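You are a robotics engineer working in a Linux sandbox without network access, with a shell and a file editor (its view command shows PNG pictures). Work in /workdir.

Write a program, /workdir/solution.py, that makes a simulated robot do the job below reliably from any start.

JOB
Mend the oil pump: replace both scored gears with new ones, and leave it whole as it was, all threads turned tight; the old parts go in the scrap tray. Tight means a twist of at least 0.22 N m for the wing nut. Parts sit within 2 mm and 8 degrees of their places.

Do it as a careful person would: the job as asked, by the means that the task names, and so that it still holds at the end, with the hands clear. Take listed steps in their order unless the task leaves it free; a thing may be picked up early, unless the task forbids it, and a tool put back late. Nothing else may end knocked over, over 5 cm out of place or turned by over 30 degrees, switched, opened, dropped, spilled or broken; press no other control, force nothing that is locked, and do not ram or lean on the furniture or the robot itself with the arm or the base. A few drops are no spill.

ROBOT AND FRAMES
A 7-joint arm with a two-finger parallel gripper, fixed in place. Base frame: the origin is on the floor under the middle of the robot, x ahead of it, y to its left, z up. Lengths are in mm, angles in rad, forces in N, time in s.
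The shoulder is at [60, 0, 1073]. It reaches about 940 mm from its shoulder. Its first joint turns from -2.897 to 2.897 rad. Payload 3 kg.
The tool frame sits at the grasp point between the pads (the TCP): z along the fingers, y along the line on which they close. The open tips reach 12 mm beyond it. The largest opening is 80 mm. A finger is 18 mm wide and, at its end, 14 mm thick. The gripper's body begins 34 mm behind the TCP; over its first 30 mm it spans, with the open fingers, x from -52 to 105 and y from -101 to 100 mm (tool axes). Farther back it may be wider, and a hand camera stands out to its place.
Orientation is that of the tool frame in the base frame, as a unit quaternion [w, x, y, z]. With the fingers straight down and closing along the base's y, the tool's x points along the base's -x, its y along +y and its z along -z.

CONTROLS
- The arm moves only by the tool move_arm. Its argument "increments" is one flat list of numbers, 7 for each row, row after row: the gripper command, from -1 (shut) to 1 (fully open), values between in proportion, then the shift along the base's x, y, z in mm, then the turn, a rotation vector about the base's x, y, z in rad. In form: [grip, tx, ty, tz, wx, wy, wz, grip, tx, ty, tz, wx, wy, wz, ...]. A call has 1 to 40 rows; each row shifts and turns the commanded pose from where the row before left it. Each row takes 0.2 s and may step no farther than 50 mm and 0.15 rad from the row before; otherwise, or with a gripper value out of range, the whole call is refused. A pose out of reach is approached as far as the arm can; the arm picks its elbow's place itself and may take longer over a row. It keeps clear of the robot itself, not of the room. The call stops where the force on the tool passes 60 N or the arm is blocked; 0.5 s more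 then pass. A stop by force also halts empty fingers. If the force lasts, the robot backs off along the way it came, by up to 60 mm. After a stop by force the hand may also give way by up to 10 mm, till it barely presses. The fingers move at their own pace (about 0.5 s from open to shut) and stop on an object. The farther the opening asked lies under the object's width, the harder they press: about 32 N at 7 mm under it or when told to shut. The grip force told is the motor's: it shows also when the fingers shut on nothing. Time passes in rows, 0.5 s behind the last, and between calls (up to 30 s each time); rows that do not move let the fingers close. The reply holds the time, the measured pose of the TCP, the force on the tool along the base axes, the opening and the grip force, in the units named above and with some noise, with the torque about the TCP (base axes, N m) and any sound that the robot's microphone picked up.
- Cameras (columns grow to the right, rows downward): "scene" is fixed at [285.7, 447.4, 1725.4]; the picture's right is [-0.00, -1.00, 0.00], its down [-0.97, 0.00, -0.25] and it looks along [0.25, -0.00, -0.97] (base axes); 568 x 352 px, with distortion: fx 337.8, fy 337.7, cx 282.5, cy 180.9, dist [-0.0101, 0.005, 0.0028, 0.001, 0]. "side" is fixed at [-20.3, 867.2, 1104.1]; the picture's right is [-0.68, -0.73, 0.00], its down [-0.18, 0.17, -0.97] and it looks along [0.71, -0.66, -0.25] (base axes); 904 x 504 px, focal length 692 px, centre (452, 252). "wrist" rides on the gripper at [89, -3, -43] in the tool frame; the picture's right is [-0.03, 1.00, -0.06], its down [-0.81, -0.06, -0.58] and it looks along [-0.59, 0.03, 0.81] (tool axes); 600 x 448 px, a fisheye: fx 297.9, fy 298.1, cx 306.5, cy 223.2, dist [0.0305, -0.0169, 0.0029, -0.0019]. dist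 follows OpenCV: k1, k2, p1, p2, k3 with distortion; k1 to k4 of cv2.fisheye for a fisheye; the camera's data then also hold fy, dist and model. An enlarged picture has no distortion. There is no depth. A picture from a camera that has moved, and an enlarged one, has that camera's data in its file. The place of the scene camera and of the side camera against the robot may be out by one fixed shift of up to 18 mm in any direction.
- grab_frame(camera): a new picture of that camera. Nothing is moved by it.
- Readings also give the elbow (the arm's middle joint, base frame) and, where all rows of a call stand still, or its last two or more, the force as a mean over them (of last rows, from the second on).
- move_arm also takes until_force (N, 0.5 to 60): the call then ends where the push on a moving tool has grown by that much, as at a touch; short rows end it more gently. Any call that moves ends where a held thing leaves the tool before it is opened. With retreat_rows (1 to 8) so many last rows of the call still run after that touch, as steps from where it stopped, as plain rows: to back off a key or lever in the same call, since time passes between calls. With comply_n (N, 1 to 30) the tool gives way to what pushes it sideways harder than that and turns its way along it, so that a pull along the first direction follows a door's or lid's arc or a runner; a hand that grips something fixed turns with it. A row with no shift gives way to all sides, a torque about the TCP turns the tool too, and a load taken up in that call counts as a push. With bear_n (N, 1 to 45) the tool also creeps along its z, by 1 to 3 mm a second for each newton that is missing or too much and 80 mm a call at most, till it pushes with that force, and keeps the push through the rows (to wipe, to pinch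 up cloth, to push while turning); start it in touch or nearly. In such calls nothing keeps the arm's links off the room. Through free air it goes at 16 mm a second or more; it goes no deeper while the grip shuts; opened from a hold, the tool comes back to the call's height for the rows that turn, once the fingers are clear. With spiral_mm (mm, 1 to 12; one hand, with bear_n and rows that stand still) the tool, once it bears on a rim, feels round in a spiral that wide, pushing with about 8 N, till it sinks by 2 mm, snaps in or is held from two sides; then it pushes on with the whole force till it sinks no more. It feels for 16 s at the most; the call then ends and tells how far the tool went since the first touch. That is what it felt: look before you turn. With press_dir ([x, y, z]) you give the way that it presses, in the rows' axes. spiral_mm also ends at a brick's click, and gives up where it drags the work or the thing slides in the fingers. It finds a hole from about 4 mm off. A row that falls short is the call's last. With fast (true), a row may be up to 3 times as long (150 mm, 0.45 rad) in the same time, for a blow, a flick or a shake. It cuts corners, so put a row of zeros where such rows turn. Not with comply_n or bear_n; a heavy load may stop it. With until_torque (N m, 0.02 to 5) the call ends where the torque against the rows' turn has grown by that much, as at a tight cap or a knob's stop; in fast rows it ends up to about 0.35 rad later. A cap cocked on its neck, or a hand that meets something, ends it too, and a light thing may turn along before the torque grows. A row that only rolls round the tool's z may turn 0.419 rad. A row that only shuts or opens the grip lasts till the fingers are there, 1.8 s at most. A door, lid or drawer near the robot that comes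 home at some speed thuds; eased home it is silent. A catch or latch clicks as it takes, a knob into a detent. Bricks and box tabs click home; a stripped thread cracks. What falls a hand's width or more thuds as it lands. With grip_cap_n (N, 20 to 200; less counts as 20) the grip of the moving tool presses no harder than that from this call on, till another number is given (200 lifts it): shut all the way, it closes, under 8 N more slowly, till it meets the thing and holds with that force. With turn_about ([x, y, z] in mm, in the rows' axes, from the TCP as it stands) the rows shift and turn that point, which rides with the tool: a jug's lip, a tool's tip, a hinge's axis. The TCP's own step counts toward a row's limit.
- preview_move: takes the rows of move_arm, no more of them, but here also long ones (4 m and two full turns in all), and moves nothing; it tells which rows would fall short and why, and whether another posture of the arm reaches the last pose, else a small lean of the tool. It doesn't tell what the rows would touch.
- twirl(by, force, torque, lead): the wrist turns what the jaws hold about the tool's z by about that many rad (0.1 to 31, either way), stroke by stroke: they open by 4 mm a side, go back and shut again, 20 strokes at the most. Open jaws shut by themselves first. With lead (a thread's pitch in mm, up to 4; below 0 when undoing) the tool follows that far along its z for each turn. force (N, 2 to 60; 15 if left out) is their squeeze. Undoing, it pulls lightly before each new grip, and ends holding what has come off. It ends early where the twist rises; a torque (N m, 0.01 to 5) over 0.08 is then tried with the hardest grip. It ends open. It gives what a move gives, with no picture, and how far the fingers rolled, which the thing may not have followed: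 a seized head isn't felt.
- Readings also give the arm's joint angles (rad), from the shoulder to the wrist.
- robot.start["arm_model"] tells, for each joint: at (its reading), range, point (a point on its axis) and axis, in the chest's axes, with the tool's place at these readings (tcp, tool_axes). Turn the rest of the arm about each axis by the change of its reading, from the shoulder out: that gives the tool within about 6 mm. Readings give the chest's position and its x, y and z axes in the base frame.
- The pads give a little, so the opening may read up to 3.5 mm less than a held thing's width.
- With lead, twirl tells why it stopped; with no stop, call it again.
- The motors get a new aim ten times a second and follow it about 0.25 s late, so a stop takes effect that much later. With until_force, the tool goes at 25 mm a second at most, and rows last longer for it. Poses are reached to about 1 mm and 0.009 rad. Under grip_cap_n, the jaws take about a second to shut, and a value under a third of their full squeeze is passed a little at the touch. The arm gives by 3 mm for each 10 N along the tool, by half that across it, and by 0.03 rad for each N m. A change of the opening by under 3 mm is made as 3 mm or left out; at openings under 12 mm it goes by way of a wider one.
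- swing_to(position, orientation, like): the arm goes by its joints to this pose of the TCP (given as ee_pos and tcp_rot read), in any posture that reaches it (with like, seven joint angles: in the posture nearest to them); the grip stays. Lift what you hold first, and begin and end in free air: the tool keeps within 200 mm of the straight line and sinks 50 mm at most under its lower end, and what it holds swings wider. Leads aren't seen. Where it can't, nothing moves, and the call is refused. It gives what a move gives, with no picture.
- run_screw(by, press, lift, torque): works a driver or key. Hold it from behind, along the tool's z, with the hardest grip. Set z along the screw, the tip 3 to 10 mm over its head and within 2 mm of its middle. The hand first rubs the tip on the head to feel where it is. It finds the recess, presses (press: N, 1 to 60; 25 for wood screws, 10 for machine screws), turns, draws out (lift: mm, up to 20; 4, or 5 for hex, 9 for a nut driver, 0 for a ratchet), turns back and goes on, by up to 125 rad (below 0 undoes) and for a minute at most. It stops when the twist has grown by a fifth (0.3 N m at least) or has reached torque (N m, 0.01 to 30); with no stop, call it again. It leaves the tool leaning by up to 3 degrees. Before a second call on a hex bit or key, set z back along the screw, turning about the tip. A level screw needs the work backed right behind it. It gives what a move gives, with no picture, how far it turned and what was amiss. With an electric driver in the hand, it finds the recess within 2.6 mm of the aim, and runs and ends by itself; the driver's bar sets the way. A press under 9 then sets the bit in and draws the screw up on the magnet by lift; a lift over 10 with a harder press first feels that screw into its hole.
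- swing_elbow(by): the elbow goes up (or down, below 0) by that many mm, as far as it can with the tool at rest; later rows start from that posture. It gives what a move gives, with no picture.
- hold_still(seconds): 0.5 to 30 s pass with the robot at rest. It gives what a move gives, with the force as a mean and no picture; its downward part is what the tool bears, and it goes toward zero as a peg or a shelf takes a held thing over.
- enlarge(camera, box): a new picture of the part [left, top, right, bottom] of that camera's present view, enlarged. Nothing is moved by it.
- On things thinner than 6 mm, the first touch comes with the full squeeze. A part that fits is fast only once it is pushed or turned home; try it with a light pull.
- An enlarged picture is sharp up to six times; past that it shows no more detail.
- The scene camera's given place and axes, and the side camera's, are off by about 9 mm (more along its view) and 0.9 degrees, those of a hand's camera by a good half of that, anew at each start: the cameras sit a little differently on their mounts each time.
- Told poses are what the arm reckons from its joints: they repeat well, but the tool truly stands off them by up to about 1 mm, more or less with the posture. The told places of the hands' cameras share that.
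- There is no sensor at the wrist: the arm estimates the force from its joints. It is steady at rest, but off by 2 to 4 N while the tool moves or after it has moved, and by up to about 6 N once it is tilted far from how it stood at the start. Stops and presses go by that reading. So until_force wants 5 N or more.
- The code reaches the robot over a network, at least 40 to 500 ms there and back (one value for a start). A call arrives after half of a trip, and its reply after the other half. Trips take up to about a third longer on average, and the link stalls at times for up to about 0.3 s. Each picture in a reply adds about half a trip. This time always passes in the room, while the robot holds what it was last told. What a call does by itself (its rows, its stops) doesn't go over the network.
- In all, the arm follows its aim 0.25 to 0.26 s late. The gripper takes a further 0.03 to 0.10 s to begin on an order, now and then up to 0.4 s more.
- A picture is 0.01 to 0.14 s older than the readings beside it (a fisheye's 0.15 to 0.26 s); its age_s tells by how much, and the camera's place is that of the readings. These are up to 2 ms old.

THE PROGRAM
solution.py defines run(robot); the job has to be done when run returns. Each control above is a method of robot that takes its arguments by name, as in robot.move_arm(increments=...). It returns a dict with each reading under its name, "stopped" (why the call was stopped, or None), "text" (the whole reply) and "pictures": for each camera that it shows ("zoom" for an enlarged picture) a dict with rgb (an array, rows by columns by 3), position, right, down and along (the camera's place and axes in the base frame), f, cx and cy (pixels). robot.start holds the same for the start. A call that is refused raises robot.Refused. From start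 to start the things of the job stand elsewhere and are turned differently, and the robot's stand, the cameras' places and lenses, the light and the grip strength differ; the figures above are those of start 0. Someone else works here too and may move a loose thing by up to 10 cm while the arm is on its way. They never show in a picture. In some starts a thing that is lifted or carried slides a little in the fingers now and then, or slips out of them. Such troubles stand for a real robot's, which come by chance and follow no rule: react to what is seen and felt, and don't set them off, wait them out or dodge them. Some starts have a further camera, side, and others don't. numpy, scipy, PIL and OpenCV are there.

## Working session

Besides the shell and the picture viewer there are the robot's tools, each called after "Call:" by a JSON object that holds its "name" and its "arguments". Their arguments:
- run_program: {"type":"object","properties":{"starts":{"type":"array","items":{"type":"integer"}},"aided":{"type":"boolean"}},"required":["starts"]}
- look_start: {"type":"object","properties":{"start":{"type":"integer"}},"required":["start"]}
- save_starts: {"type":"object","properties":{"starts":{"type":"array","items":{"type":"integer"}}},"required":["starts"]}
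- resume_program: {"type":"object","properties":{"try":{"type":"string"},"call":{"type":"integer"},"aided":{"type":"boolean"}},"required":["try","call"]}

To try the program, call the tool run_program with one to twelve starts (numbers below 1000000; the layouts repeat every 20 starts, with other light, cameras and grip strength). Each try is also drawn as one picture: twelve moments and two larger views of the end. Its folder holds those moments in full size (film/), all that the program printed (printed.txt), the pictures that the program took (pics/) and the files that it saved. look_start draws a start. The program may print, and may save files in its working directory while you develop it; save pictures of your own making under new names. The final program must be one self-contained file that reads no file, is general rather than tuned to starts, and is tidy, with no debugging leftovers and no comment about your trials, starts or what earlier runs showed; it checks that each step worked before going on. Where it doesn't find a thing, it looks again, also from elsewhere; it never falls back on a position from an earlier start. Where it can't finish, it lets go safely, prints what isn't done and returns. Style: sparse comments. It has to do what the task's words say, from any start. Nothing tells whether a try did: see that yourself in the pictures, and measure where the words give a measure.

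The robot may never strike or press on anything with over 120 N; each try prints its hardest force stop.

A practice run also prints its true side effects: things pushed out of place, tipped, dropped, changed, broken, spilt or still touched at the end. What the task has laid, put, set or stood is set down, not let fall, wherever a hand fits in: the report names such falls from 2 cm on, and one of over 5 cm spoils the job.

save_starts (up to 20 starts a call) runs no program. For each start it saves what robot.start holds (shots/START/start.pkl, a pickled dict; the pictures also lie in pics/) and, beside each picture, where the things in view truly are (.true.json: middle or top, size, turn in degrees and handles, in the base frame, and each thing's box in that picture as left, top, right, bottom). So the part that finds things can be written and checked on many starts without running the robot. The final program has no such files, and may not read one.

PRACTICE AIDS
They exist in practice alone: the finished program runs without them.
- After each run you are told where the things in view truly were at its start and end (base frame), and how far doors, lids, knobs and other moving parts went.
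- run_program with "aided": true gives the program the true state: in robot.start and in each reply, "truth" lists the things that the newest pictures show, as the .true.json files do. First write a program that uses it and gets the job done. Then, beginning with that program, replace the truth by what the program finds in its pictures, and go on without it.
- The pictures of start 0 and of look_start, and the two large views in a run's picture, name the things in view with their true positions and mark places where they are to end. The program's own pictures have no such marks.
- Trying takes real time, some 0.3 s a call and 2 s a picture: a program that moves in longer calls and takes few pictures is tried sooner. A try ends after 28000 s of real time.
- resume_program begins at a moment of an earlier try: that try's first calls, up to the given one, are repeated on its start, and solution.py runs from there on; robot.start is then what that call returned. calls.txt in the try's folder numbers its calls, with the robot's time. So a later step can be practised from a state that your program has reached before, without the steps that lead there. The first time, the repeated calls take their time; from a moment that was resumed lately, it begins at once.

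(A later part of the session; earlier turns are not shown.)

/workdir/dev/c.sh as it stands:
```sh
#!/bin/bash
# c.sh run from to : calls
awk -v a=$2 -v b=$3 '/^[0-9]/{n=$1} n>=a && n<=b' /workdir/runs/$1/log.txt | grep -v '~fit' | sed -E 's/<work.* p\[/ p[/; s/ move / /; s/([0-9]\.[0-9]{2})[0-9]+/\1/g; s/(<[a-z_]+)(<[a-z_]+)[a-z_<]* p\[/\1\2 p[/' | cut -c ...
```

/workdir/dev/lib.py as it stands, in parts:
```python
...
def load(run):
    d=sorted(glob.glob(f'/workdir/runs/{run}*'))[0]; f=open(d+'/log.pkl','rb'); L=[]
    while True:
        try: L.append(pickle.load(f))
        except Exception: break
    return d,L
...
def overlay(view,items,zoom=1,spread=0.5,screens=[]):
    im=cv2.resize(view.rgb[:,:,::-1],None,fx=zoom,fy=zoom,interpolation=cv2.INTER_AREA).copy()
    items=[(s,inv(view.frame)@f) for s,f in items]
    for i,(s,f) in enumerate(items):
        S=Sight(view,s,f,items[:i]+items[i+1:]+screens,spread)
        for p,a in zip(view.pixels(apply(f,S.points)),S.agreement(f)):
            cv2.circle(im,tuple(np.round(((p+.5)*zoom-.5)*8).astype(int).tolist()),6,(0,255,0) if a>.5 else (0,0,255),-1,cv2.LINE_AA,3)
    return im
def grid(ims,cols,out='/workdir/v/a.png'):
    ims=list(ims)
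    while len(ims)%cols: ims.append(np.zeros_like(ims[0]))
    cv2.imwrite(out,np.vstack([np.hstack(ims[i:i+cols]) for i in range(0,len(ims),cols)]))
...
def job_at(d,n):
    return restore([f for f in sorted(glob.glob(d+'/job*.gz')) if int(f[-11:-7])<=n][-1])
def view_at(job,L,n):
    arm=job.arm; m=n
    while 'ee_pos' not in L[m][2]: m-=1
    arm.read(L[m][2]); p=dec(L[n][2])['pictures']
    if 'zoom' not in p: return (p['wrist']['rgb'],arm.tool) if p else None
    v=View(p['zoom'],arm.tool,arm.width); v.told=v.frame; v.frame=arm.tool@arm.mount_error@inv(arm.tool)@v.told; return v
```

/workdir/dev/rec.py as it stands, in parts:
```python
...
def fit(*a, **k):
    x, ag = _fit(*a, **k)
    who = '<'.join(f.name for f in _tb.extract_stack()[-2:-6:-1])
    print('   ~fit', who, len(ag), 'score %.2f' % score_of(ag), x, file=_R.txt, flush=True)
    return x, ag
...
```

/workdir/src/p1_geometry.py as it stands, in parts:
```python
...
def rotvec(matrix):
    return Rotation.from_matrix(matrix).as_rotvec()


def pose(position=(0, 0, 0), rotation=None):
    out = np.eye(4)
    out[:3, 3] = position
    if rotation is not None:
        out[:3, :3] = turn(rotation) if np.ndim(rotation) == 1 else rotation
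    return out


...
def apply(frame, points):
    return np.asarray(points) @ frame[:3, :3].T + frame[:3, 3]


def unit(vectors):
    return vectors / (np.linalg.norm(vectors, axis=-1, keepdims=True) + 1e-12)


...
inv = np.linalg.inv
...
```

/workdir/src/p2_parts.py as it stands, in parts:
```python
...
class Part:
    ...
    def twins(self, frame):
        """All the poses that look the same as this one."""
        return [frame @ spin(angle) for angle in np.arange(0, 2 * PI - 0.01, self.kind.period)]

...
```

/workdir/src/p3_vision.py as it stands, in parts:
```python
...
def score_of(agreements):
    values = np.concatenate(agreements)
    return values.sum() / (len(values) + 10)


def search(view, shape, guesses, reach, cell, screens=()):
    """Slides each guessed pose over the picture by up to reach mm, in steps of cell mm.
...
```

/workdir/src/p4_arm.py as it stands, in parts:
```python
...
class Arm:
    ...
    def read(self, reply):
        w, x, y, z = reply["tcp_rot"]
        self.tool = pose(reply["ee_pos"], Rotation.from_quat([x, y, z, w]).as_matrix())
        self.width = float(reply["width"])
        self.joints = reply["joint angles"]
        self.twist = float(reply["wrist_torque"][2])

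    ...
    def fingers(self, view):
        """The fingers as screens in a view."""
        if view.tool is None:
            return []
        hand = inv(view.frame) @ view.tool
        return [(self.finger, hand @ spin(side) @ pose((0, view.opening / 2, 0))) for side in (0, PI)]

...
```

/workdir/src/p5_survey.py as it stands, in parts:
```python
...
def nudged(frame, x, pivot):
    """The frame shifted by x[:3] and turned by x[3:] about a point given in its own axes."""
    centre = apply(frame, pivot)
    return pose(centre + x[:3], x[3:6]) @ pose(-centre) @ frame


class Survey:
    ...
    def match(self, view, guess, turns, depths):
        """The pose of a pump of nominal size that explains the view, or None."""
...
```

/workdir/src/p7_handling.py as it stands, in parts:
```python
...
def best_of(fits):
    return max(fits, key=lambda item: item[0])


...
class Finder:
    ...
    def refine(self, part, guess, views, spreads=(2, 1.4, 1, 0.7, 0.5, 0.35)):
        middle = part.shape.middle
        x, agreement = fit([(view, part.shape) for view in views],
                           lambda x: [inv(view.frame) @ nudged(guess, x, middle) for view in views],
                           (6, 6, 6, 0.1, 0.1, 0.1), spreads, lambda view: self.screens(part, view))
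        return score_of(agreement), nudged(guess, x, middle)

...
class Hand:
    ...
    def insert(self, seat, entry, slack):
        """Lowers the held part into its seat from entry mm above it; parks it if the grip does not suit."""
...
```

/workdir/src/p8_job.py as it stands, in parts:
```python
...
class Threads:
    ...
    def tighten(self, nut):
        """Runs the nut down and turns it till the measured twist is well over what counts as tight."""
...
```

View /workdir/runs/015_start0/film.png

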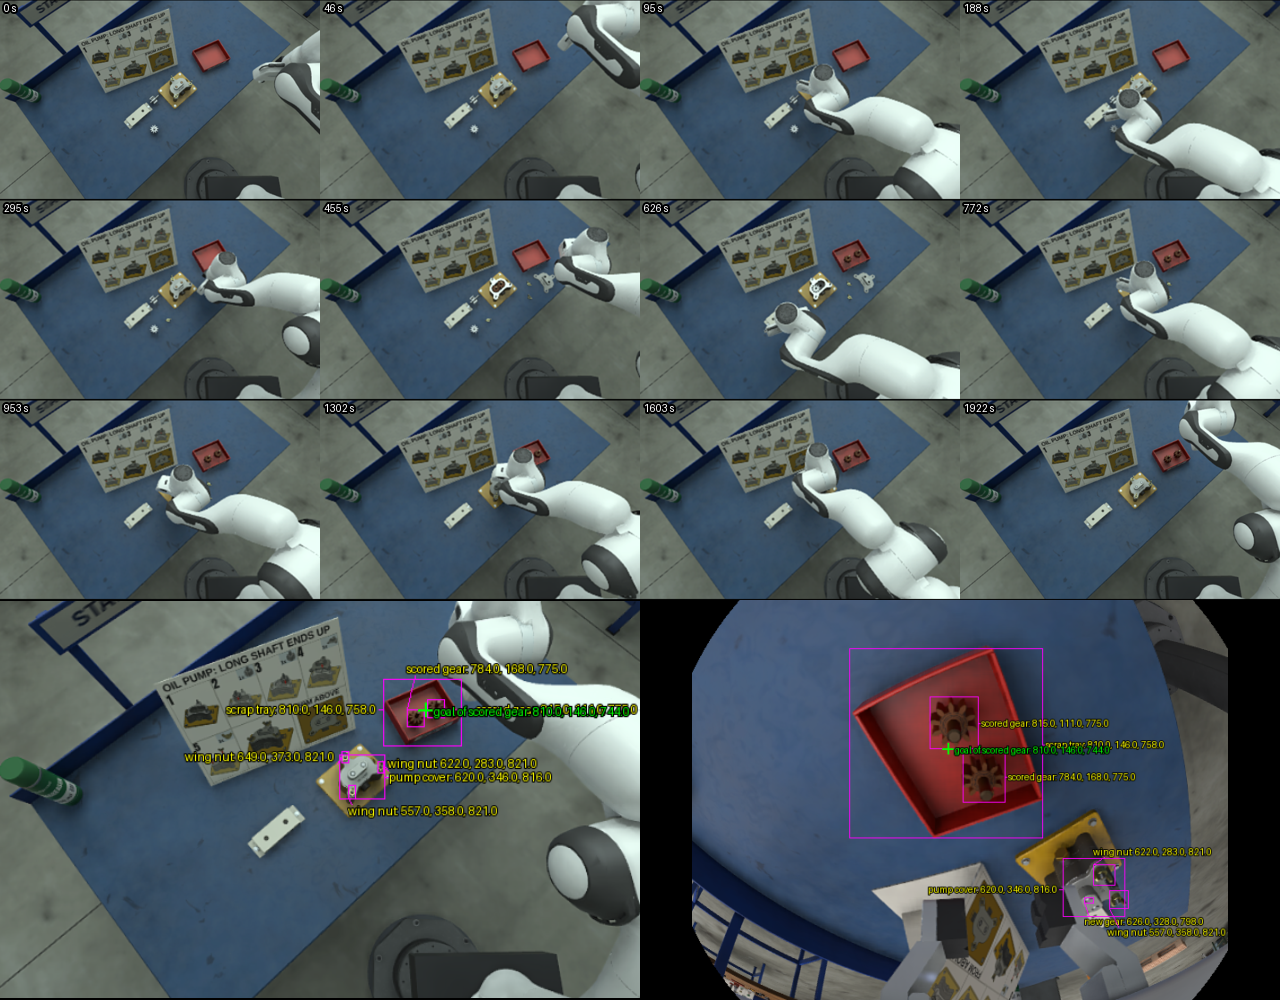

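```bash
cd /workdir && cat > dev/s.sh <<'EOF'
#!/bin/bash
# s.sh run [pattern] : the dbg lines of a run, shortened
grep -aE "^   #|^wall" /workdir/runs/$1/log.txt | grep -aE "${2:-.}" | sed -E 's/([0-9]\.[0-9]{2})[0-9]+/\1/g; s/ +/ /g; s/\[ /[/g; s/ \]/]/g' | cut -c1-${3:-170} | head -${4:-80}
EOF
dev/c.sh 015_start0 1477 1518 230 | grep -v mean_twist; python3 - <<'EOF'
import sys; sys.path.insert(0,'dev')
import pickle
f=open('runs/015_start0/log.pkl','rb'); L=[]
while True:
    try: L.append(pickle.load(f))
    except EOFError: break
print(L[1491][1].keys(), len(L[1491][1]['increments'])//7, L[1491][1]['increments'][:7]); print(L[1491][2]['text'])
EOF
```

```text
1477 t1862 let_go<tighten<fit_nut p[649.6,372.4,848.5] F[1.0,1.1,0.5] Tz-0.19 w26.5 q7 -1.56  
1478 t1863 move<settle<reach_in p[649.6,372.6,848.6] F[1.0,0.9,0.8] Tz-0.18 w26.5 q7 -1.56  
1479 t1864 move<reach_in<take p[649.9,372.8,826.5] F[1.7,-0.3,2.5] Tz0.02 w26.5 q7 -1.55 {'until_force': 12} 
1480 t1865 grip<take<tighten p[650.0,372.8,826.6] F[0.0,-1.4,3.3] Tz0.05 w15.5 q7 -1.55  
1481 t1866 stroke<tighten<fit_nut p[650.3,372.6,826.6] F[1.0,-1.0,2.0] Tz-0.11 w15.6 q7 -1.54 {'until_torque': 0.45} ['stopped in row 2: the torque grew by the amount asked; the commanded pose is now the measured one']
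   # tighten -0.02 True -0.11
   # twist -0.07 0.10 15.4
1487 t1872 let_go<tighten<fit_nut p[649.8,372.4,848.9] F[1.0,1.1,1.1] Tz-0.19 w26.4 q7 -1.55  
1488 t1873 move<settle<reach_in p[649.9,372.6,848.4] F[1.1,0.6,1.3] Tz0.02 w26.4 q7 -1.54  
1489 t1874 move<reach_in<take p[649.9,372.8,826.7] F[0.4,0.7,0.3] Tz0.08 w26.4 q7 -1.53 {'until_force': 12} 
1490 t1875 grip<take<tighten p[650.0,372.8,826.7] F[2.7,1.8,0.3] Tz0.16 w15.5 q7 -1.54  
1491 t1876 stroke<tighten<fit_nut p[650.3,372.5,826.7] F[0.9,0.6,1.3] Tz0.06 w15.5 q7 -1.51 {'until_torque': 0.45} ['stopped in row 2: the torque grew by the amount asked; the commanded pose is now the measured one']
   # tighten -0.03 True 0.06
   # twist -0.00 0.10 15.4
1497 t1882 let_go<tighten<fit_nut p[649.7,372.6,848.2] F[0.8,0.3,1.3] Tz-0.03 w26.4 q7 -1.52  
1498 t1882 move<settle<reach_in p[649.8,372.8,848.3] F[1.0,0.5,1.5] Tz-0.03 w26.4 q7 -1.52  
1499 t1884 move<reach_in<take p[650.0,372.9,826.1] F[0.6,-0.1,1.7] Tz0.17 w26.4 q7 -1.51 {'until_force': 12} 
1500 t1885 grip<take<tighten p[650.1,372.9,826.2] F[1.7,0.2,1.9] Tz0.2 w15.5 q7 -1.50  
1501 t1886 stroke<tighten<fit_nut p[650.3,372.6,826.2] F[0.4,-1.7,1.5] Tz0.22 w15.6 q7 -1.48 {'until_torque': 0.45} ['stopped in row 2: the torque grew by the amount asked; the commanded pose is now the measured one']
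   # tighten -0.04 True 0.22
   # twist 0.21 0.11 15.5
1507 t1891 stroke<tighten<fit_nut p[650.3,372.6,826.2] F[4.7,-1.7,1.3] Tz1.57 w15.8 q7 -1.41  
   # twist 0.96 0.11 15.9
1513 t1897 let_go<tighten<fit_nut p[649.9,372.4,848.1] F[1.5,-1.0,1.1] Tz-0.23 w26.0 q7 -1.37  
1514 t1897 prev reaches<choose<inspect<is_at<locate<fit_nut<attempt<work  ['every row is in reach']
1515 t1899 travel<inspect<is_at p[638.8,381.1,929.4] F[1.0,0.5,-0.6] Tz-0.02 w26.0 q7 -0.76  
1516 t1899 enla enlarged<look<inspect<is_at<locate<fit_nut<attempt<work {'camera': 'wrist'} 
   # spot wing nut 0.79 [650.29 372.65 821.95] 0.4 16
   # colour 0.19
1517 t1899 prev reaches<choose<inspect<confirm<is_at<locate<fit_nut<attempt<work  ['every row is in reach']
1518 t1903 travel<inspect<confirm p[656.9,386.3,929.7] F[0.0,-0.6,-0.2] Tz-0.02 w26.0 q7 0.52  
dict_keys(['increments', 'until_torque']) 22 [-1.0, -0.0, -0.0, -0.023435485089250283, -0.0, -0.0, -0.11779959646352292]
time: 1876.3
ee_pos: [650.3, 372.5, 826.7]
tcp_rot: [-0.002, 0.883, -0.469, 0.001]
contact_force: [0.9, 0.6, 1.3]
wrist_torque: [-0.44, 0.19, 0.06]
width: 15.5
gripper_force: 32.2
joint angles: [0.433, 0.77, 0.154, 1.585, -0.15, 0.794, -1.515]
elbow: [308.0, 128.1, 1242.9]
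joints allow a turn about the tool's z of: [4.014, -2.443]
chest position: [-0.0, 0.0, 1073.0]
chest axes: [[1.0, 0.0, -0.0001], [0.0, 1.0, 0.0001], [0.0001, -0.0001, 1.0]]
stopped in row 2: the torque grew by the amount asked; the commanded pose is now the measured one
```

```bash
cd /workdir && cat > dev/tw.py <<'EOF'
import sys,re
run=sys.argv[1]
out=[];last=None
for l in open(f'/workdir/runs/{run}/log.txt',errors='ignore'):
    if '# STEP fit and' in l: out.append('\n'+l.strip()[2:]+'\n')
    m=re.match(r'(\d+) t\d+ move stroke<tighten.*Tz(\S+) w(\S+) q7 (\S+)',l)
    if m:
        st=re.search(r'stopped in row (\d+)',l)
        out.append(('|' if 'until_torque' in l else '+')+f"q{m[4]} w{m[3]} T{m[2]}"+(f" S{st[1]}" if st else ''))
    if '# twist' in l: out.append('m%.2f'%float(l.split()[2]))
    if '# tighten' in l: out.append('h%.1f'%float(l.split()[2]))
    if '# confirm wing nut' in l and out: out.append('['+' '.join(l.split()[-3:])+']')
print(' '.join(out))
EOF
python3 dev/tw.py 015_start105; python3 dev/tw.py 015_start0 | cut -c1-1100
```

```text
STEP fit and tighten wing nut 1 541
 [1.25] 0.2 -91.6] [75.16] 0.8 -89.7] |q0.843 w13.5 T0.05 h6.7 |q0.829 w13.5 T0.0 h6.1 |q0.82 w13.5 T-0.06 h5.5 |q0.813 w13.5 T-0.09 h4.9 |q0.796 w13.5 T0.07 h4.2 |q0.78 w13.5 T0.04 h3.6 |q0.77 w13.9 T-0.01 h3.0 |q0.754 w13.9 T0.08 h2.4 |q0.747 w13.9 T0.04 h1.7 |q0.74 w13.9 T-0.02 h1.1 |q0.726 w13.9 T0.01 h0.5 m0.00 |q0.48 w13.9 T-0.07 S26 h-0.1 m0.03 |q-2.241 w13.5 T0.12 S3 h-0.1 m0.07 |q-1.613 w14.5 T-0.14 S8 h-0.3 m-0.07 |q-1.527 w14.5 T-0.22 S3 h-0.3 m-0.07 |q-1.484 w14.2 T-0.28 S2 h-0.3 m-0.23 |q-1.4 w14.5 T-0.04 S3 h-0.3 m-0.02 |q-1.328 w14.2 T-0.16 S3 h-0.3 m-0.06 |q-1.276 w14.5 T0.01 S2 h-0.3 m0.06 |q-1.243 w14.2 T-0.17 S2 h-0.3 m-0.13 |q-1.19 w14.5 T-0.02 S2 h-0.3 m0.04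 |q-1.157 w14.5 T-0.01 S2 h-0.4 m0.17 +q-1.089 w14.9 T1.47 m0.72 [68.71] 0.5 -178.7] 
STEP fit and tighten wing nut 2 765
 [0.65] 0.1 88.6] [75.29] 0.6 -89.7] |q0.773 w13.5 T0.11 h6.8 |q0.766 w13.5 T0.03 h6.2 |q0.75 w13.5 T0.06 h5.6 |q0.737 w13.5 T0.01 h5.0 |q0.733 w13.5 T-0.04 h4.3 |q0.731 w13.5 T0.04 h3.7 |q0.733 w13.5 T0.13 h3.1 |q0.712 w13.5 T0.27 h2.5 |q0.698 w13.9 T0.01 h1.8 |q0.688 w13.9 T0.22 h1.2 |q0.693 w13.9 T-0.07 h0.6 m-0.16 |q0.583 w13.9 T0.15 S27 h-0.0 m0.21 +q0.684 w13.5 T0.34 m0.18 +q0.794 w14.2 T0.36 m0.11 +q0.906 w14.2 T0.38 m0.10 |q-1.726 w14.2 T0.01 S3 h-0.1 m0.01 |q-1.691 w14.2 T-0.17 S2 h-0.2 m-0.17 |q-1.607 w14.2 T-0.08 S3 h-0.2 m-0.08 |q-1.51 w14.2 T-0.09 S3 h-0.2 m-0.09 |q-1.44 w14.2 T-0.13 S2 h-0.2 m-0.06 |q-1.398 w14.5 T-0.09 S2 h-0.2 m-0.03 |q-1.356 w14.2 T-0.25 S2 h-0.2 m-0.25 |q-1.307 w14.5 T-0.13 S2 h-0.2 m-0.15 |q-1.271 w14.5 T-0.03 S2 h-0.2 m-0.04 |q-1.208 w14.5 T-0.16 S2 h-0.2 m-0.18 |q-1.159 w14.5 T-0.22 S2 h-0.3 m-0.14 |q-1.126 w14.2 T-0.23 S2 h-0.3 m-0.09 |q-1.093 w14.2 T0.02 S2 h-0.3 m-0.05 |q-1.058 w14.5 T0.03 S2 h-0.3 m0.16 +q-0.988 w14.9 T1.36 m0.66 [68.24] 0.5 165.8] 
STEP fit and tighten wing nut 3 1041
 [] 0.2 102.4] [75.18] 0.1 89.7] |q0.86 w13.5 T0.11 h6.7 |q0.855 w13.5 T-0.07 h6.1 |q0.857 w13.5 T0.15 h5.5 |q0.852 w13.9 T-0.04 h4.9 |q0.848 w13.9 T0.07 h4.2 |q0.85 w13.9 T0.08 h3.6 |q0.85 w13.9 T-0.02 h3.0 |q0.862 w13.9 T-0.04 h2.4 |q0.843 w13.9 T-0.12 h1.7 |q0.85 w13.9 T-0.12 h1.1 |q0.848 w13.9 T0.05 h0.5 m0.01 |q0.569 w13.9 T-0.01 S25 h-0.1 m0.11 +q0.667 w13.9 T0.42 m0.13 +q0.778 w13.9 T0.42 m0.18 +q0.892 w13.9 T0.57 m0.26 +q1.007 w14.2 T0.4 m0.10 |q-1.522 w14.2 T-0.21 S6 h-0.3 m-0.16 |q-1.435 w14.5 T0.0 S3 h-0.3 m-0.09 |q-1.381 w14.5 T-0.32 S2 h-0.3 m-0.20 |q-1.318 w14.5 T-0.27 S2 h-0.3 m-0.18 |q-1.257 w14.5 T-0.32 S3 h-0.3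 m-0.24 |q-1.199 w14.5 T-0.19 S2 h-0.3 m-0.19 |q-1.171 w14.2 T-0.1 S2 h-0.3 m-0.05 |q-1.122 w14.2 T-0.11 S2 h-0.3 m-0.06 |q-1.079 w14.5 T-0.03 S2 h-0.4 m0.04 |q-1.052 w14.5 T-0.12 S2 h-0.4 m-0.09 |q-1.004 w14.5 T-0.34 S2 h-0.4 m-0.26 |q-0.965 w14.5 T-0.16 S2 h-0.4 m-0.09 |q-0.942 w14.2 T-0.24 S2 h-0.4 m-0.21 |q-0.902 w14.5 T-0.08 S2 h-0.4 m-0.04 |q-0.86 w14.5 T-0.01 S2 h-0.4 m0.07 |q-0.834 w14.5 T-0.09 S2 h-0.4 m-0.11 |q-0.796 w14.5 T-0.19 S2 h-0.4 m-0.15 |q-0.763 w14.5 T-0.12 S2 h-0.4 m-0.07 |q-0.738 w14.2 T0.02 S2 h-0.4 m0.16 +q-0.668 w14.5 T1.67 m0.91 [68.69] 0.6 154.6]

STEP fit and tighten wing nut 1 484
 [0.72] 0.2 153.7] [78.02] 0.2 91.0] |q0.867 w14.7 T0.13 h6.2 |q0.845 w14.7 T0.24 h5.6 |q0.817 w14.7 T0.04 h5.0 |q0.791 w14.7 T-0.08 h4.3 |q0.754 w14.7 T0.03 h3.7 |q0.723 w14.7 T0.13 h3.1 |q0.702 w14.7 T0.3 h2.5 |q0.677 w14.7 T0.06 h1.8 |q0.654 w14.7 T0.2 h1.2 |q0.635 w14.7 T0.21 h0.6 m0.11 +q0.744 w14.7 T-0.09 m-0.19 |q-0.342 w14.8 T-0.02 S18 h0.2 m-0.03 |q-0.188 w15.1 T0.16 S3 h0.1 m0.15 +q-0.087 w15.5 T0.18 m0.04 |q0.316 w15.5 T-0.21 S6 h0.0 m-0.13 |q-2.419 w15.5 T-0.22 S3 h0.0 m-0.15 |q-2.347 w15.5 T-0.16 S2 h0.0 m-0.13 |q-2.304 w15.4 T-0.08 S2 h0.0 m-0.02 |q-2.276 w15.4 T-0.08 S2 h-0.0 m-0.00 |q-2.204 w15.5 T-0.24 S2 h-0.0 m-0.14 |q-2.15 w15.5 T0.06 S2 h-0.0 m0.02 |q-2.119 w15.5 T-0.22 S2 h-0.0 m-0.16 |q-2.079 w15.5 T0.01 S2 h-0.0 m0.06 |q-2.049 w15.5 T0.0 S2 h-0.0 m0.02 |q-2.002 w15.5 T-0.04 S2 h-0.1 m-0.12 |q-1.929 w15.6 T0.0 S3 h-0.1 m0.04 |q-1.901 w15.5 T-0.22 S2 h-0.1 m-0.23 |q-1.871 w15.5 T-0.4 S2 h-0.1 m-0.34 |q-1.848 w15.5 T-0.31 S2 h-0.1 m-0.22 |q-1.812 w15.5 T-0.16 S2 h-0.1 m-0.09 |q-1.785 w15.5 T-0.06 S2 h-0.1 m-0.02 |q-1.763 w15.6 T-0.12 S2 h-0.1 m-0.11 |q-1.747 w15.
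STEP fit and tighten wing nut 2 813
 [0.72] 0.1 94.3] [77.51] 0.2 89.0] |q0.77 w14.7 T0.31 h5.7 |q0.757 w14.7 T0.03 h5.1 |q0.726 w14.7 T0.12 h4.4 |q0.71 w14.7 T0.22 h3.8 |q0.696 w14.7 T0.04 h3.2 |q0.679 w14.7 T0.13 h2.6 |q0.649 w14.7 T-0.1 h1.9 |q0.639 w14.7 T0.21 h1.3 |q0.611 w14.7 T0.11 h0.7 m-0.02 |q0.597 w14.7 T0.22 h0.1 m0.04 |q-0.396 w14.8 T-0.12 S19 h-0.4 m-0.14 |q-0.346 w14.8 T0.19 S2 h-0.4 m0.05 |q-0.318 w14.8 T0.03 S2 h-0.4 m-0.07 |q-0.103 w15.6 T-0.03 S3 h-0.4 m0.04 |q0.257 w15.5 T-0.06 S5 h-0.5 m-0.13 |q-2.491 w15.6 T0.03 S2 h-0.5 m0.00 |q-2.374 w15.5 T-0.07 S3 h-0.5 m-0.13 |q-2.285 w15.4 T0.03 S3 h-0.5 m-0.02 |q-2.234 w15.6 T-0.04 S2 h-0.6 m-0.01 |q-2.21 w15.5 T-0.04 S2 h-0.6 m-0.16 |q-2.133 w15.5 T-0.33 S2 h-0.6 m-0.35 |q-2.07 w15.4 T-0.09 S3 h-0.6 m-0.02 |q-2.023 w15.5 T-0.05 S2 h-0.6 m-0.14 |q-1.993 w15.5 T-0.36 S2 h-0.6 m-0.41 |q-1.953 w15.5 T-0.14 S2 h-0.6 m-0.20 |q-1.915 w15.5 T-0.33 S2 h-0.6 m-0.37 |q-1.874 w15.5 T-0.03 S2 h-0.6 m0.02 |q-1.855 w15.6 T0.12 S2 h-0.6 m0.12 +q-1.785 w15.8 T1.31 m0.78 [71.52] 0.4 -146.1] 
STEP fit and tighten wing nut 3 1112
 [1.08] 0.2 -100.3] [78.14] 0.2 -89.5] |q0.778 w14.7 T0.08 h6.3 |q0.782 w14.7 T0.12 h5.7 |q0.75 w14.7 T0.01 h5.1 |q0.749 w14.7 T0.06 h4.5 |q0.735 w14.7 T0.01 h3.8 |q0.721 w14.7 T0.12 h3.2 |q0.716 w14.7 T0.02 h2.6 |q0.698 w14.7 T0.07 h2.0 |q0.695 w14.7 T0.06 h1.3 |q0.682 w14.7 T-0.05 h0.7 m-0.19 |q-0.209 w14.8 T0.02 S20 h0.3 m0.16 +q-0.105 w15.2 T0.4 m0.10 |q0.447 w15.5 T-0.11 S7 h0.1 m0.00 |q-2.351 w15.5 T-0.16 S2 h0.1 m-0.15 |q-2.297 w15.6 T0.11 S2 h0.1 m-0.01 |q-2.199 w15.5 T-0.24 S3 h0.1 m-0.19 |q-2.149 w15.6 T-0.24 S2 h0.1 m-0.10 |q-2.075 w15.4 T-0.13 S3 h0.1 m-0.15 |q-2.047 w15.5 T-0.08 S2 h0.1 m-0.05 |q-2.016 w15.5 T-0.11 S2 h0.1 m-0.15 |q-1.983 w15.5 T-0.03 S2 h0.1 m0.01 |q-1.96 w15.5 T-0.25 S2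 h0.0 m-0.28 |q-1.925 w15.6 T-0.08 S2 h0.0 m-0.02 |q-1.904 w15.5 T-0.12 S2 h0.0 m-0.06 |q-1.887 w15.5 T-0.29 S2 h0.0 m-0.25 |q-1.862 w15.5 T-0.23 S2 h0.0 m-0.11 |q-1.834 w15.5 T-0.12 S2 h0.0 m-0.06 |q-1.805 w15.5 T-0.07 S2 h0.0 m-0.07 |q-1.78 w15.5 T-0.02 S2 h0.0 m-0.03 |q-1.756 w15.5 T0.03 S2 h0.0 m0.02 |q-1.731 w15.5 T0.05 S2 h0.0 m0.00 |q-1.707 w15.6 T-0.09 S2 h0.0 m-0.09 |q-1.682 w15
```

```bash
cd /workdir && cat dev/p.py | head -30; cat dev/lib.py; python3 dev/p.py 015_start0 2 500 411 441; dev/s.sh 015_start105 'MISHAP|STEP|insert|in hand|wall|laying|grasp' 110
```

```text
# p.py run cols size n1 n2 ... : montage of the pictures of these calls (a-b for a range)
exec(open('/workdir/dev/lib.py').read())
d,L=load(sys.argv[1]); cols,size=int(sys.argv[2]),int(sys.argv[3]); ims=[]
for a in sys.argv[4:]:
    a=[int(v) for v in a.split('-')]
    for n in range(a[0],min(a[-1]+1,len(L))):
        for p in dec(L[n][2])['pictures'].values():
            im=p['rgb'][:,:,::-1]; k=size/max(im.shape); im=cv2.resize(im,None,fx=k,fy=k,interpolation=cv2.INTER_AREA)
            im=cv2.copyMakeBorder(im,0,size-im.shape[0],0,size-im.shape[1],0); cv2.putText(im,str(n),(4,16),0,.55,(0,255,255),1); ims.append(im)
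grid(ims,cols)
import glob,pickle,sys,time
exec(''.join(open(f).read() for f in sorted(glob.glob('/workdir/src/p*.py'))))
np.set_printoptions(precision=2,suppress=True,linewidth=170)
def dbg(*a): print('#',*a)
def load(run):
    d=sorted(glob.glob(f'/workdir/runs/{run}*'))[0]; f=open(d+'/log.pkl','rb'); L=[]
    while True:
        try: L.append(pickle.load(f))
        except Exception: break
    return d,L
def dec(r):
    r=dict(r); r['pictures']={c:{**p,'rgb':cv2.imdecode(p['rgb'],1)} for c,p in r['pictures'].items()}; return r
def overlay(view,items,zoom=1,spread=0.5,screens=[]):
    im=cv2.resize(view.rgb[:,:,::-1],None,fx=zoom,fy=zoom,interpolation=cv2.INTER_AREA).copy()
    items=[(s,inv(view.frame)@f) for s,f in items]
    for i,(s,f) in enumerate(items):
        S=Sight(view,s,f,items[:i]+items[i+1:]+screens,spread)
        for p,a in zip(view.pixels(apply(f,S.points)),S.agreement(f)):
            cv2.circle(im,tuple(np.round(((p+.5)*zoom-.5)*8).astype(int).tolist()),6,(0,255,0) if a>.5 else (0,0,255),-1,cv2.LINE_AA,3)
    return im
def grid(ims,cols,out='/workdir/v/a.png'):
    ims=list(ims)
    while len(ims)%cols: ims.append(np.zeros_like(ims[0]))
    cv2.imwrite(out,np.vstack([np.hstack(ims[i:i+cols]) for i in range(0,len(ims),cols)]))
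def restore(path, robot=None):
    import gzip
    class U(pickle.Unpickler):
        def persistent_load(s, p): return robot if p[0] == 'rec' else None if p[0] == 'none' else globals()[p[1]]
    return U(gzip.open(path)).load()
def job_at(d,n):
    return restore([f for f in sorted(glob.glob(d+'/job*.gz')) if int(f[-11:-7])<=n][-1])
def view_at(job,L,n):
    arm=job.arm; m=n
    while 'ee_pos' not in L[m][2]: m-=1
    arm.read(L[m][2]); p=dec(L[n][2])['pictures']
    if 'zoom' not in p: return (p['wrist']['rgb'],arm.tool) if p else None
    v=View(p['zoom'],arm.tool,arm.width); v.told=v.frame; v.frame=arm.tool@arm.mount_error@inv(arm.tool)@v.told; return v
 # STEP find the pump 0
 # STEP find the new gears 22
 # STEP take off wing nut 1 40
 # laying wing nut 0.0 0.0 -0.12 0.79
 # in hand wing nut 0.78 [-0.43 -0.35 1.17] [-0.47 -0.07 -1.54]
 # STEP take off wing nut 2 136
 # laying wing nut 0.0 0.0 0.31 0.81
 # in hand wing nut 0.82 [-0.1 -0.26 0.73] [-0.21 0.14 -0.28]
 # STEP take off wing nut 3 235
 # laying wing nut 0.0 0.0 0.21 0.70
 # in hand wing nut 0.71 [-5.19 -0.43 4.99] [-0.05 4.5 -0.26]
 # laying wing nut 0.0 4.0 0.21 0.68
 # in hand wing nut 0.77 [4.85 0.26 -3.64] [-0.27 -4.2 0.12]
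 # laying wing nut 0.0 0.0 0.21 0.70
 # in hand wing nut 0.73 [-0. 0.03 0.06] [0.42 -0.16 -1.14]
 # STEP take off the cover 340
 # grasp cover 0.0 0.0 1.69 0.90
 # laying cover 0.0 0.0 0.23 0.82
 # in hand cover 0.69 [0.03 -0.02 -0.33] [0.29 0.28 -0.1]
 # STEP put scored gear 1 in the scrap tray 369
 # grasp scored gear 0.0 0.0 1.04 0.90
 # in hand scored gear 0.79 [0.55 -0.07 -0.71] [0.05 -0.87 0.17]
 # laying scored gear 41.0 40.0 0.41 0.87
 # in hand scored gear 0.72 [-0.53 -0.33 -0.03] [0.02 -0.04 -0.2]
 # STEP put scored gear 2 in the scrap tray 406
 # grasp scored gear 0.0 0.0 0.15 0.91
 # in hand scored gear 0.77 [-0.31 -0.26 -0.62] [0.1 0.33 -1.53]
 # laying scored gear 41.0 41.0 0.34 0.95
 # in hand scored gear 0.31 [-7.27 14.64 11.3] [-2.36 -6.43 -14.79]
 # in hand scored gear 0.3 [-3.6 13.65 2.44] [-1.63 -16.63 -14.99]
 # STEP fit new gear 1 440
 # grasp new gear 0.0 0.0 0.32 0.97
 # in hand new gear 0.3 [-14.15 -0.64 -8.56] [3.57 2.63 -11.93]
 # in hand new gear 0.23 [12.66 -0.26 -9.49] [3.51 86.12 -0.53]
 # insert new gear 0.21
 # STEP fit new gear 2 475
 # grasp new gear 1.30 25.0 -0.05 0.98
 # in hand new gear 0.44 [1.47 0.21 -5.71] [0.37 8.66 0.24]
 # in hand new gear 0.45 [1.02 0.21 -5.38] [-0.82 8.8 -2.02]
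 # insert new gear 1.01
 # STEP put the cover back 505
 # grasp cover 0.0 0.0 0.23 0.82
 # in hand cover 0.7 [0.17 0.08 0.13] [0.08 -0.2 -0.1]
 # insert cover 0.03
 # STEP fit and tighten wing nut 1 541
 # grasp wing nut 0.0 0.0 -0.12 0.79
 # in hand wing nut 0.79 [0.68 -0.26 -0.84] [0.49 -0.12 0.29]
 # insert wing nut -0.91
 # STEP fit and tighten wing nut 2 765
 # grasp wing nut 0.0 0.0 0.32 0.81
 # in hand wing nut 0.8 [-0.04 -0.08 0.39] [-0.31 0.09 -0.]
 # insert wing nut -0.94
 # STEP fit and tighten wing nut 3 1041
 # grasp wing nut 0.0 0.0 0.20 0.70
 # in hand wing nut 0.77 [0.19 0.04 -0.84] [-0.06 0.07 0.02]
 # insert wing nut -0.81
 # STEP see that scored gear 1 is still in the tray 1374
 # STEP see that scored gear 2 is still in the tray 1382
wall 2339 cpu 43
```

View /workdir/v/a.png

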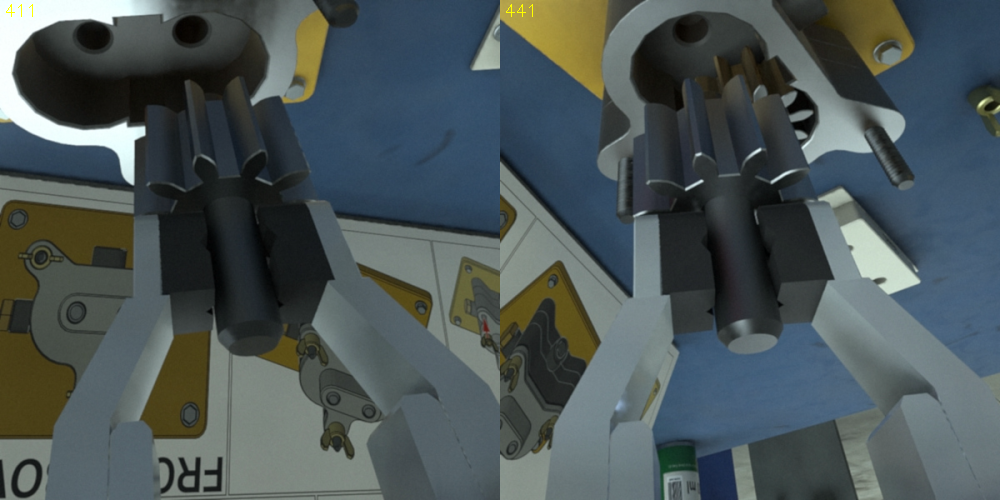

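```bash
cd /workdir && grep -a 'look<check_in_hand' runs/015_start105/log.txt | cut -d' ' -f1 | tr '\n' ' '; python3 dev/p.py 015_start105 4 330 $(grep -a 'look<check_in_hand' runs/015_start105/log.txt | cut -d' ' -f1 | sed -n '2,4p;8,12p')
```

```text
125 224 323 326 329 358 389 393 423 427 458 493 524 560 783 1058 
```

View /workdir/v/a.png

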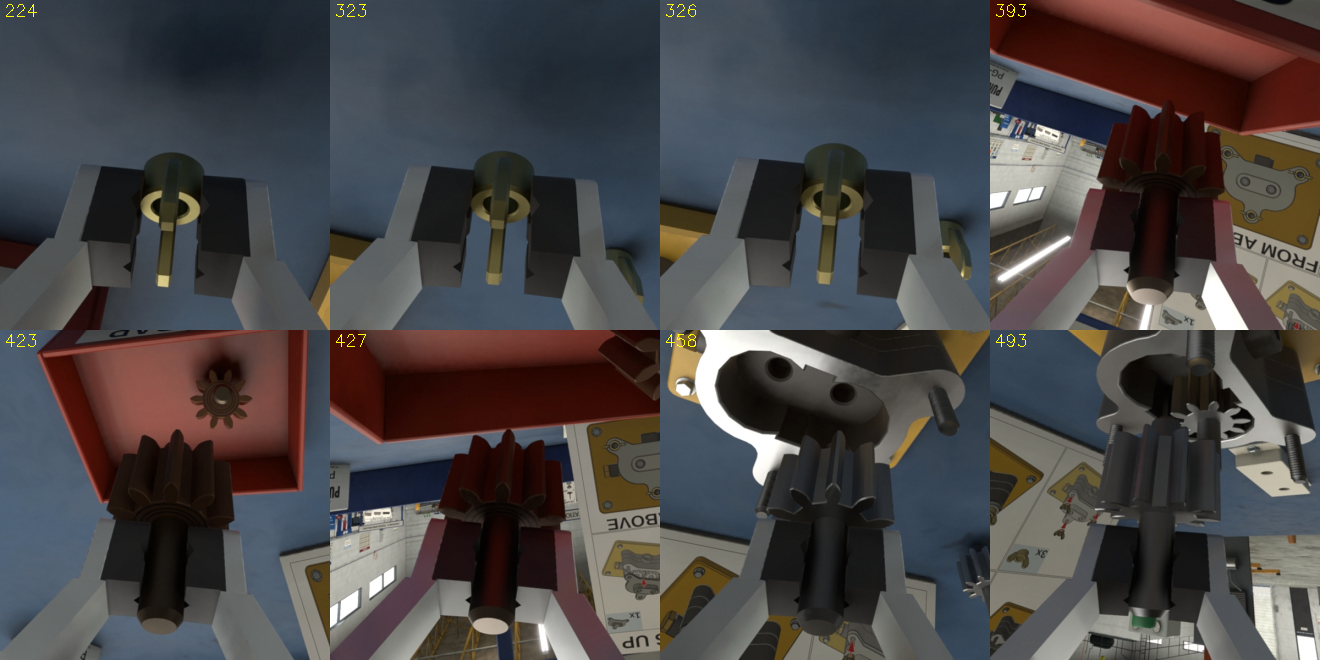

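```bash
cd /workdir && cat > dev/ih_collect.py <<'EOF'
# collects in-hand pictures with their best grasp-based fit
exec(open('/workdir/dev/lib.py').read())
import re,os
out=pickle.load(open('/workdir/dev/ih.pkl','rb')) if os.path.exists('/workdir/dev/ih.pkl') else {}
for run in sys.argv[1:]:
    d,L=load(run); lines=open(d+'/log.txt',errors='ignore').read().split('\n')
    for i,l in enumerate(lines):
        if 'look<check_in_hand' in l:
            n=int(l.split()[0]); name=next(x for x in lines[i:] if '# in hand' in x)
            job=job_at(d,n); v=view_at(job,L,n)
            part=job.nuts[0] if 'nut' in name else job.cover if 'cover' in name else job.old[0]
            job.bench.parts=[]
            gs=[g for g in part.kind.grasps if abs(g.width-v.opening)<4 and g.frame[2,2]<0.6]
            seen=[];res=[]
            for g in gs:
                ih=inv(g.frame)
                if any(np.allclose(t,s,atol=1e-3) for t in part.twins(ih) for s in seen): continue
                seen.append(ih)
                s,f=job.finder.refine(part,v.tool@ih,[v],(1.4,1,.7,.5,.35)); res.append((s,inv(v.tool)@f,ih))
            s,f,ih=best_of(res)
            print(run,n,part.name,len(seen),round(s,2),apply(f,part.shape.middle)-apply(ih,part.shape.middle),np.degrees(rotvec((f@inv(ih))[:3,:3])))
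            out[run,n]=(part.name,f,s)
pickle.dump(out,open('/workdir/dev/ih.pkl','wb'))
EOF
time python3 dev/ih_collect.py 015_start0 015_start105
```

```text
015_start0 110 wing nut 3 0.73 [ 0.4   0.14 -0.51] [ 0.06 -0.15 -1.11]
015_start0 186 wing nut 3 0.69 [0.81 0.26 0.48] [ 0.48 -0.08  0.27]
015_start0 257 wing nut 3 0.73 [ 0.67  0.16 -0.69] [ 0.7  -0.17 -0.63]
015_start0 288 cover 6 0.66 [-0.52  0.22 -0.25] [ 0.2  -0.37 -0.33]
015_start0 316 scored gear 18 0.69 [ 0.01  0.25 -1.19] [-0.12  0.1  -0.42]
015_start0 320 scored gear 18 0.65 [-0.45  0.07 -0.93] [ 0.02  0.64 -0.13]
015_start0 350 scored gear 18 0.7 [ 0.12  0.   -0.75] [ 0.06 -0.69 -0.45]
015_start0 354 scored gear 18 0.67 [ 0.3   0.07 -0.92] [ 0.   -0.65 -0.62]
015_start0 386 scored gear 40 0.7 [-0.21  0.03 -0.31] [-0.16  0.55 -0.09]
015_start0 411 scored gear 18 0.72 [ 0.45  0.05 -0.49] [-0.05  0.17 -0.34]
015_start0 441 scored gear 18 0.67 [ 1.19  0.05 -0.79] [ 0.05 -0.29  0.24]
015_start0 473 cover 6 0.66 [-0.16  0.22 -0.87] [-0.24 -0.3   0.02]
015_start0 507 wing nut 3 0.71 [ 0.17 -0.27 -0.47] [-0.14  0.25  1.12]
015_start0 832 wing nut 3 0.71 [0.01 0.04 0.29] [-0.75 -0.31 -0.63]
015_start0 1130 wing nut 3 0.69 [ 0.07 -0.02 -0.02] [0.37 0.03 0.9 ]
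015_start0 1137 wing nut 3 0.7 [-0.25 -0.19  0.21] [ 0.43 -0.01  0.73]
015_start105 125 wing nut 3 0.78 [-0.28 -0.34  1.08] [-0.43 -0.03 -1.68]
015_start105 224 wing nut 3 0.81 [-0.1  -0.26  0.73] [-0.23  0.15 -0.28]
015_start105 323 wing nut 3 0.71 [-0.25 -0.23  1.4 ] [ 0.25  0.19 -1.29]
015_start105 326 wing nut 3 0.75 [-0.21 -0.21  1.27] [-0.13  0.23  0.55]
015_start105 329 wing nut 3 0.72 [-0.39 -0.31  1.44] [-0.04  0.1   0.49]
015_start105 358 cover 6 0.68 [ 0.05 -0.02 -0.34] [ 0.29  0.3  -0.1 ]
015_start105 389 scored gear 18 0.77 [ 0.48 -0.06 -0.65] [ 0.   -0.75  0.1 ]
015_start105 393 scored gear 18 0.7 [-0.03 -0.41 -0.7 ] [ 0.07 -0.77 -0.02]
015_start105 423 scored gear 18 0.76 [ 0.1  -0.28 -0.92] [ 0.1  -0.41 -1.42]
015_start105 427 scored gear 18 0.71 [ 0.07 -0.14 -0.38] [-0.01 -0.31 -1.76]
015_start105 458 scored gear 18 0.78 [ 0.16 -0.16 -0.56] [-0.06 -0.82  0.54]
015_start105 493 scored gear 18 0.68 [-0.28 -0.33  0.13] [0.59 0.35 0.28]
015_start105 524 cover 6 0.7 [0.18 0.08 0.13] [ 0.09 -0.17 -0.12]
015_start105 560 wing nut 3 0.78 [ 0.67 -0.26 -0.83] [ 0.41 -0.14  0.24]
015_start105 783 wing nut 3 0.79 [ 0.01 -0.08  0.36] [-0.13  0.12  0.09]
015_start105 1058 wing nut 3 0.76 [ 0.07  0.03 -0.76] [-0.13  0.04 -0.16]
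real	0m17.855s
user	0m17.150s
sys	0m0.560s
```

```bash
cd /workdir && cat > dev/ih_t1.py <<'EOF'
exec(open('/workdir/dev/lib.py').read())
IH=pickle.load(open('/workdir/dev/ih.pkl','rb'))
ims=[]
for run,n in [('015_start105',323),('015_start0',186)]:
    d,L=load(run); job=job_at(d,n); v=view_at(job,L,n); part=job.nuts[0]; job.bench.parts=[]
    true=v.tool@IH[run,n][1]; mid=part.shape.middle; sight=unit(apply(true,mid)-v.frame[:3,3])
    for dep in (-9,-6,-3,0,3,6,9,12):
        g=pose(dep*sight)@true
        x,ag=fit([(v,part.shape)],lambda x:[inv(v.frame)@nudged(g,x,mid)],(6,6,6,.1,.1,.1),(2,1.4,1,.7,.5,.35),job.arm.fingers)
        f=nudged(g,x,mid); print(n,dep,((apply(f,mid)-apply(true,mid))@sight).round(1),len(ag[0]),ag[0].sum().round(),round(score_of(ag),2))
        if dep in (0,6): ims.append(overlay(v,[(part.shape,f)],2,screens=job.arm.fingers(v))[500:1100,450:800])
grid(ims,4)
EOF
python3 dev/ih_t1.py
```

```text
323 -9 -0.5 305 225.0 0.71
323 -6 -0.3 305 226.0 0.72
323 -3 -0.1 307 228.0 0.72
323 0 0.1 309 228.0 0.71
323 3 0.2 309 227.0 0.71
323 6 0.3 309 228.0 0.72
323 9 1.4 307 227.0 0.72
323 12 6.9 307 213.0 0.67
186 -9 -0.4 284 201.0 0.68
186 -6 -0.2 285 203.0 0.69
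186 -3 -0.1 285 203.0 0.69
186 0 0.0 286 204.0 0.69
186 3 0.2 286 204.0 0.69
186 6 0.3 286 205.0 0.69
186 9 0.4 286 207.0 0.7
186 12 5.7 284 191.0 0.65
```

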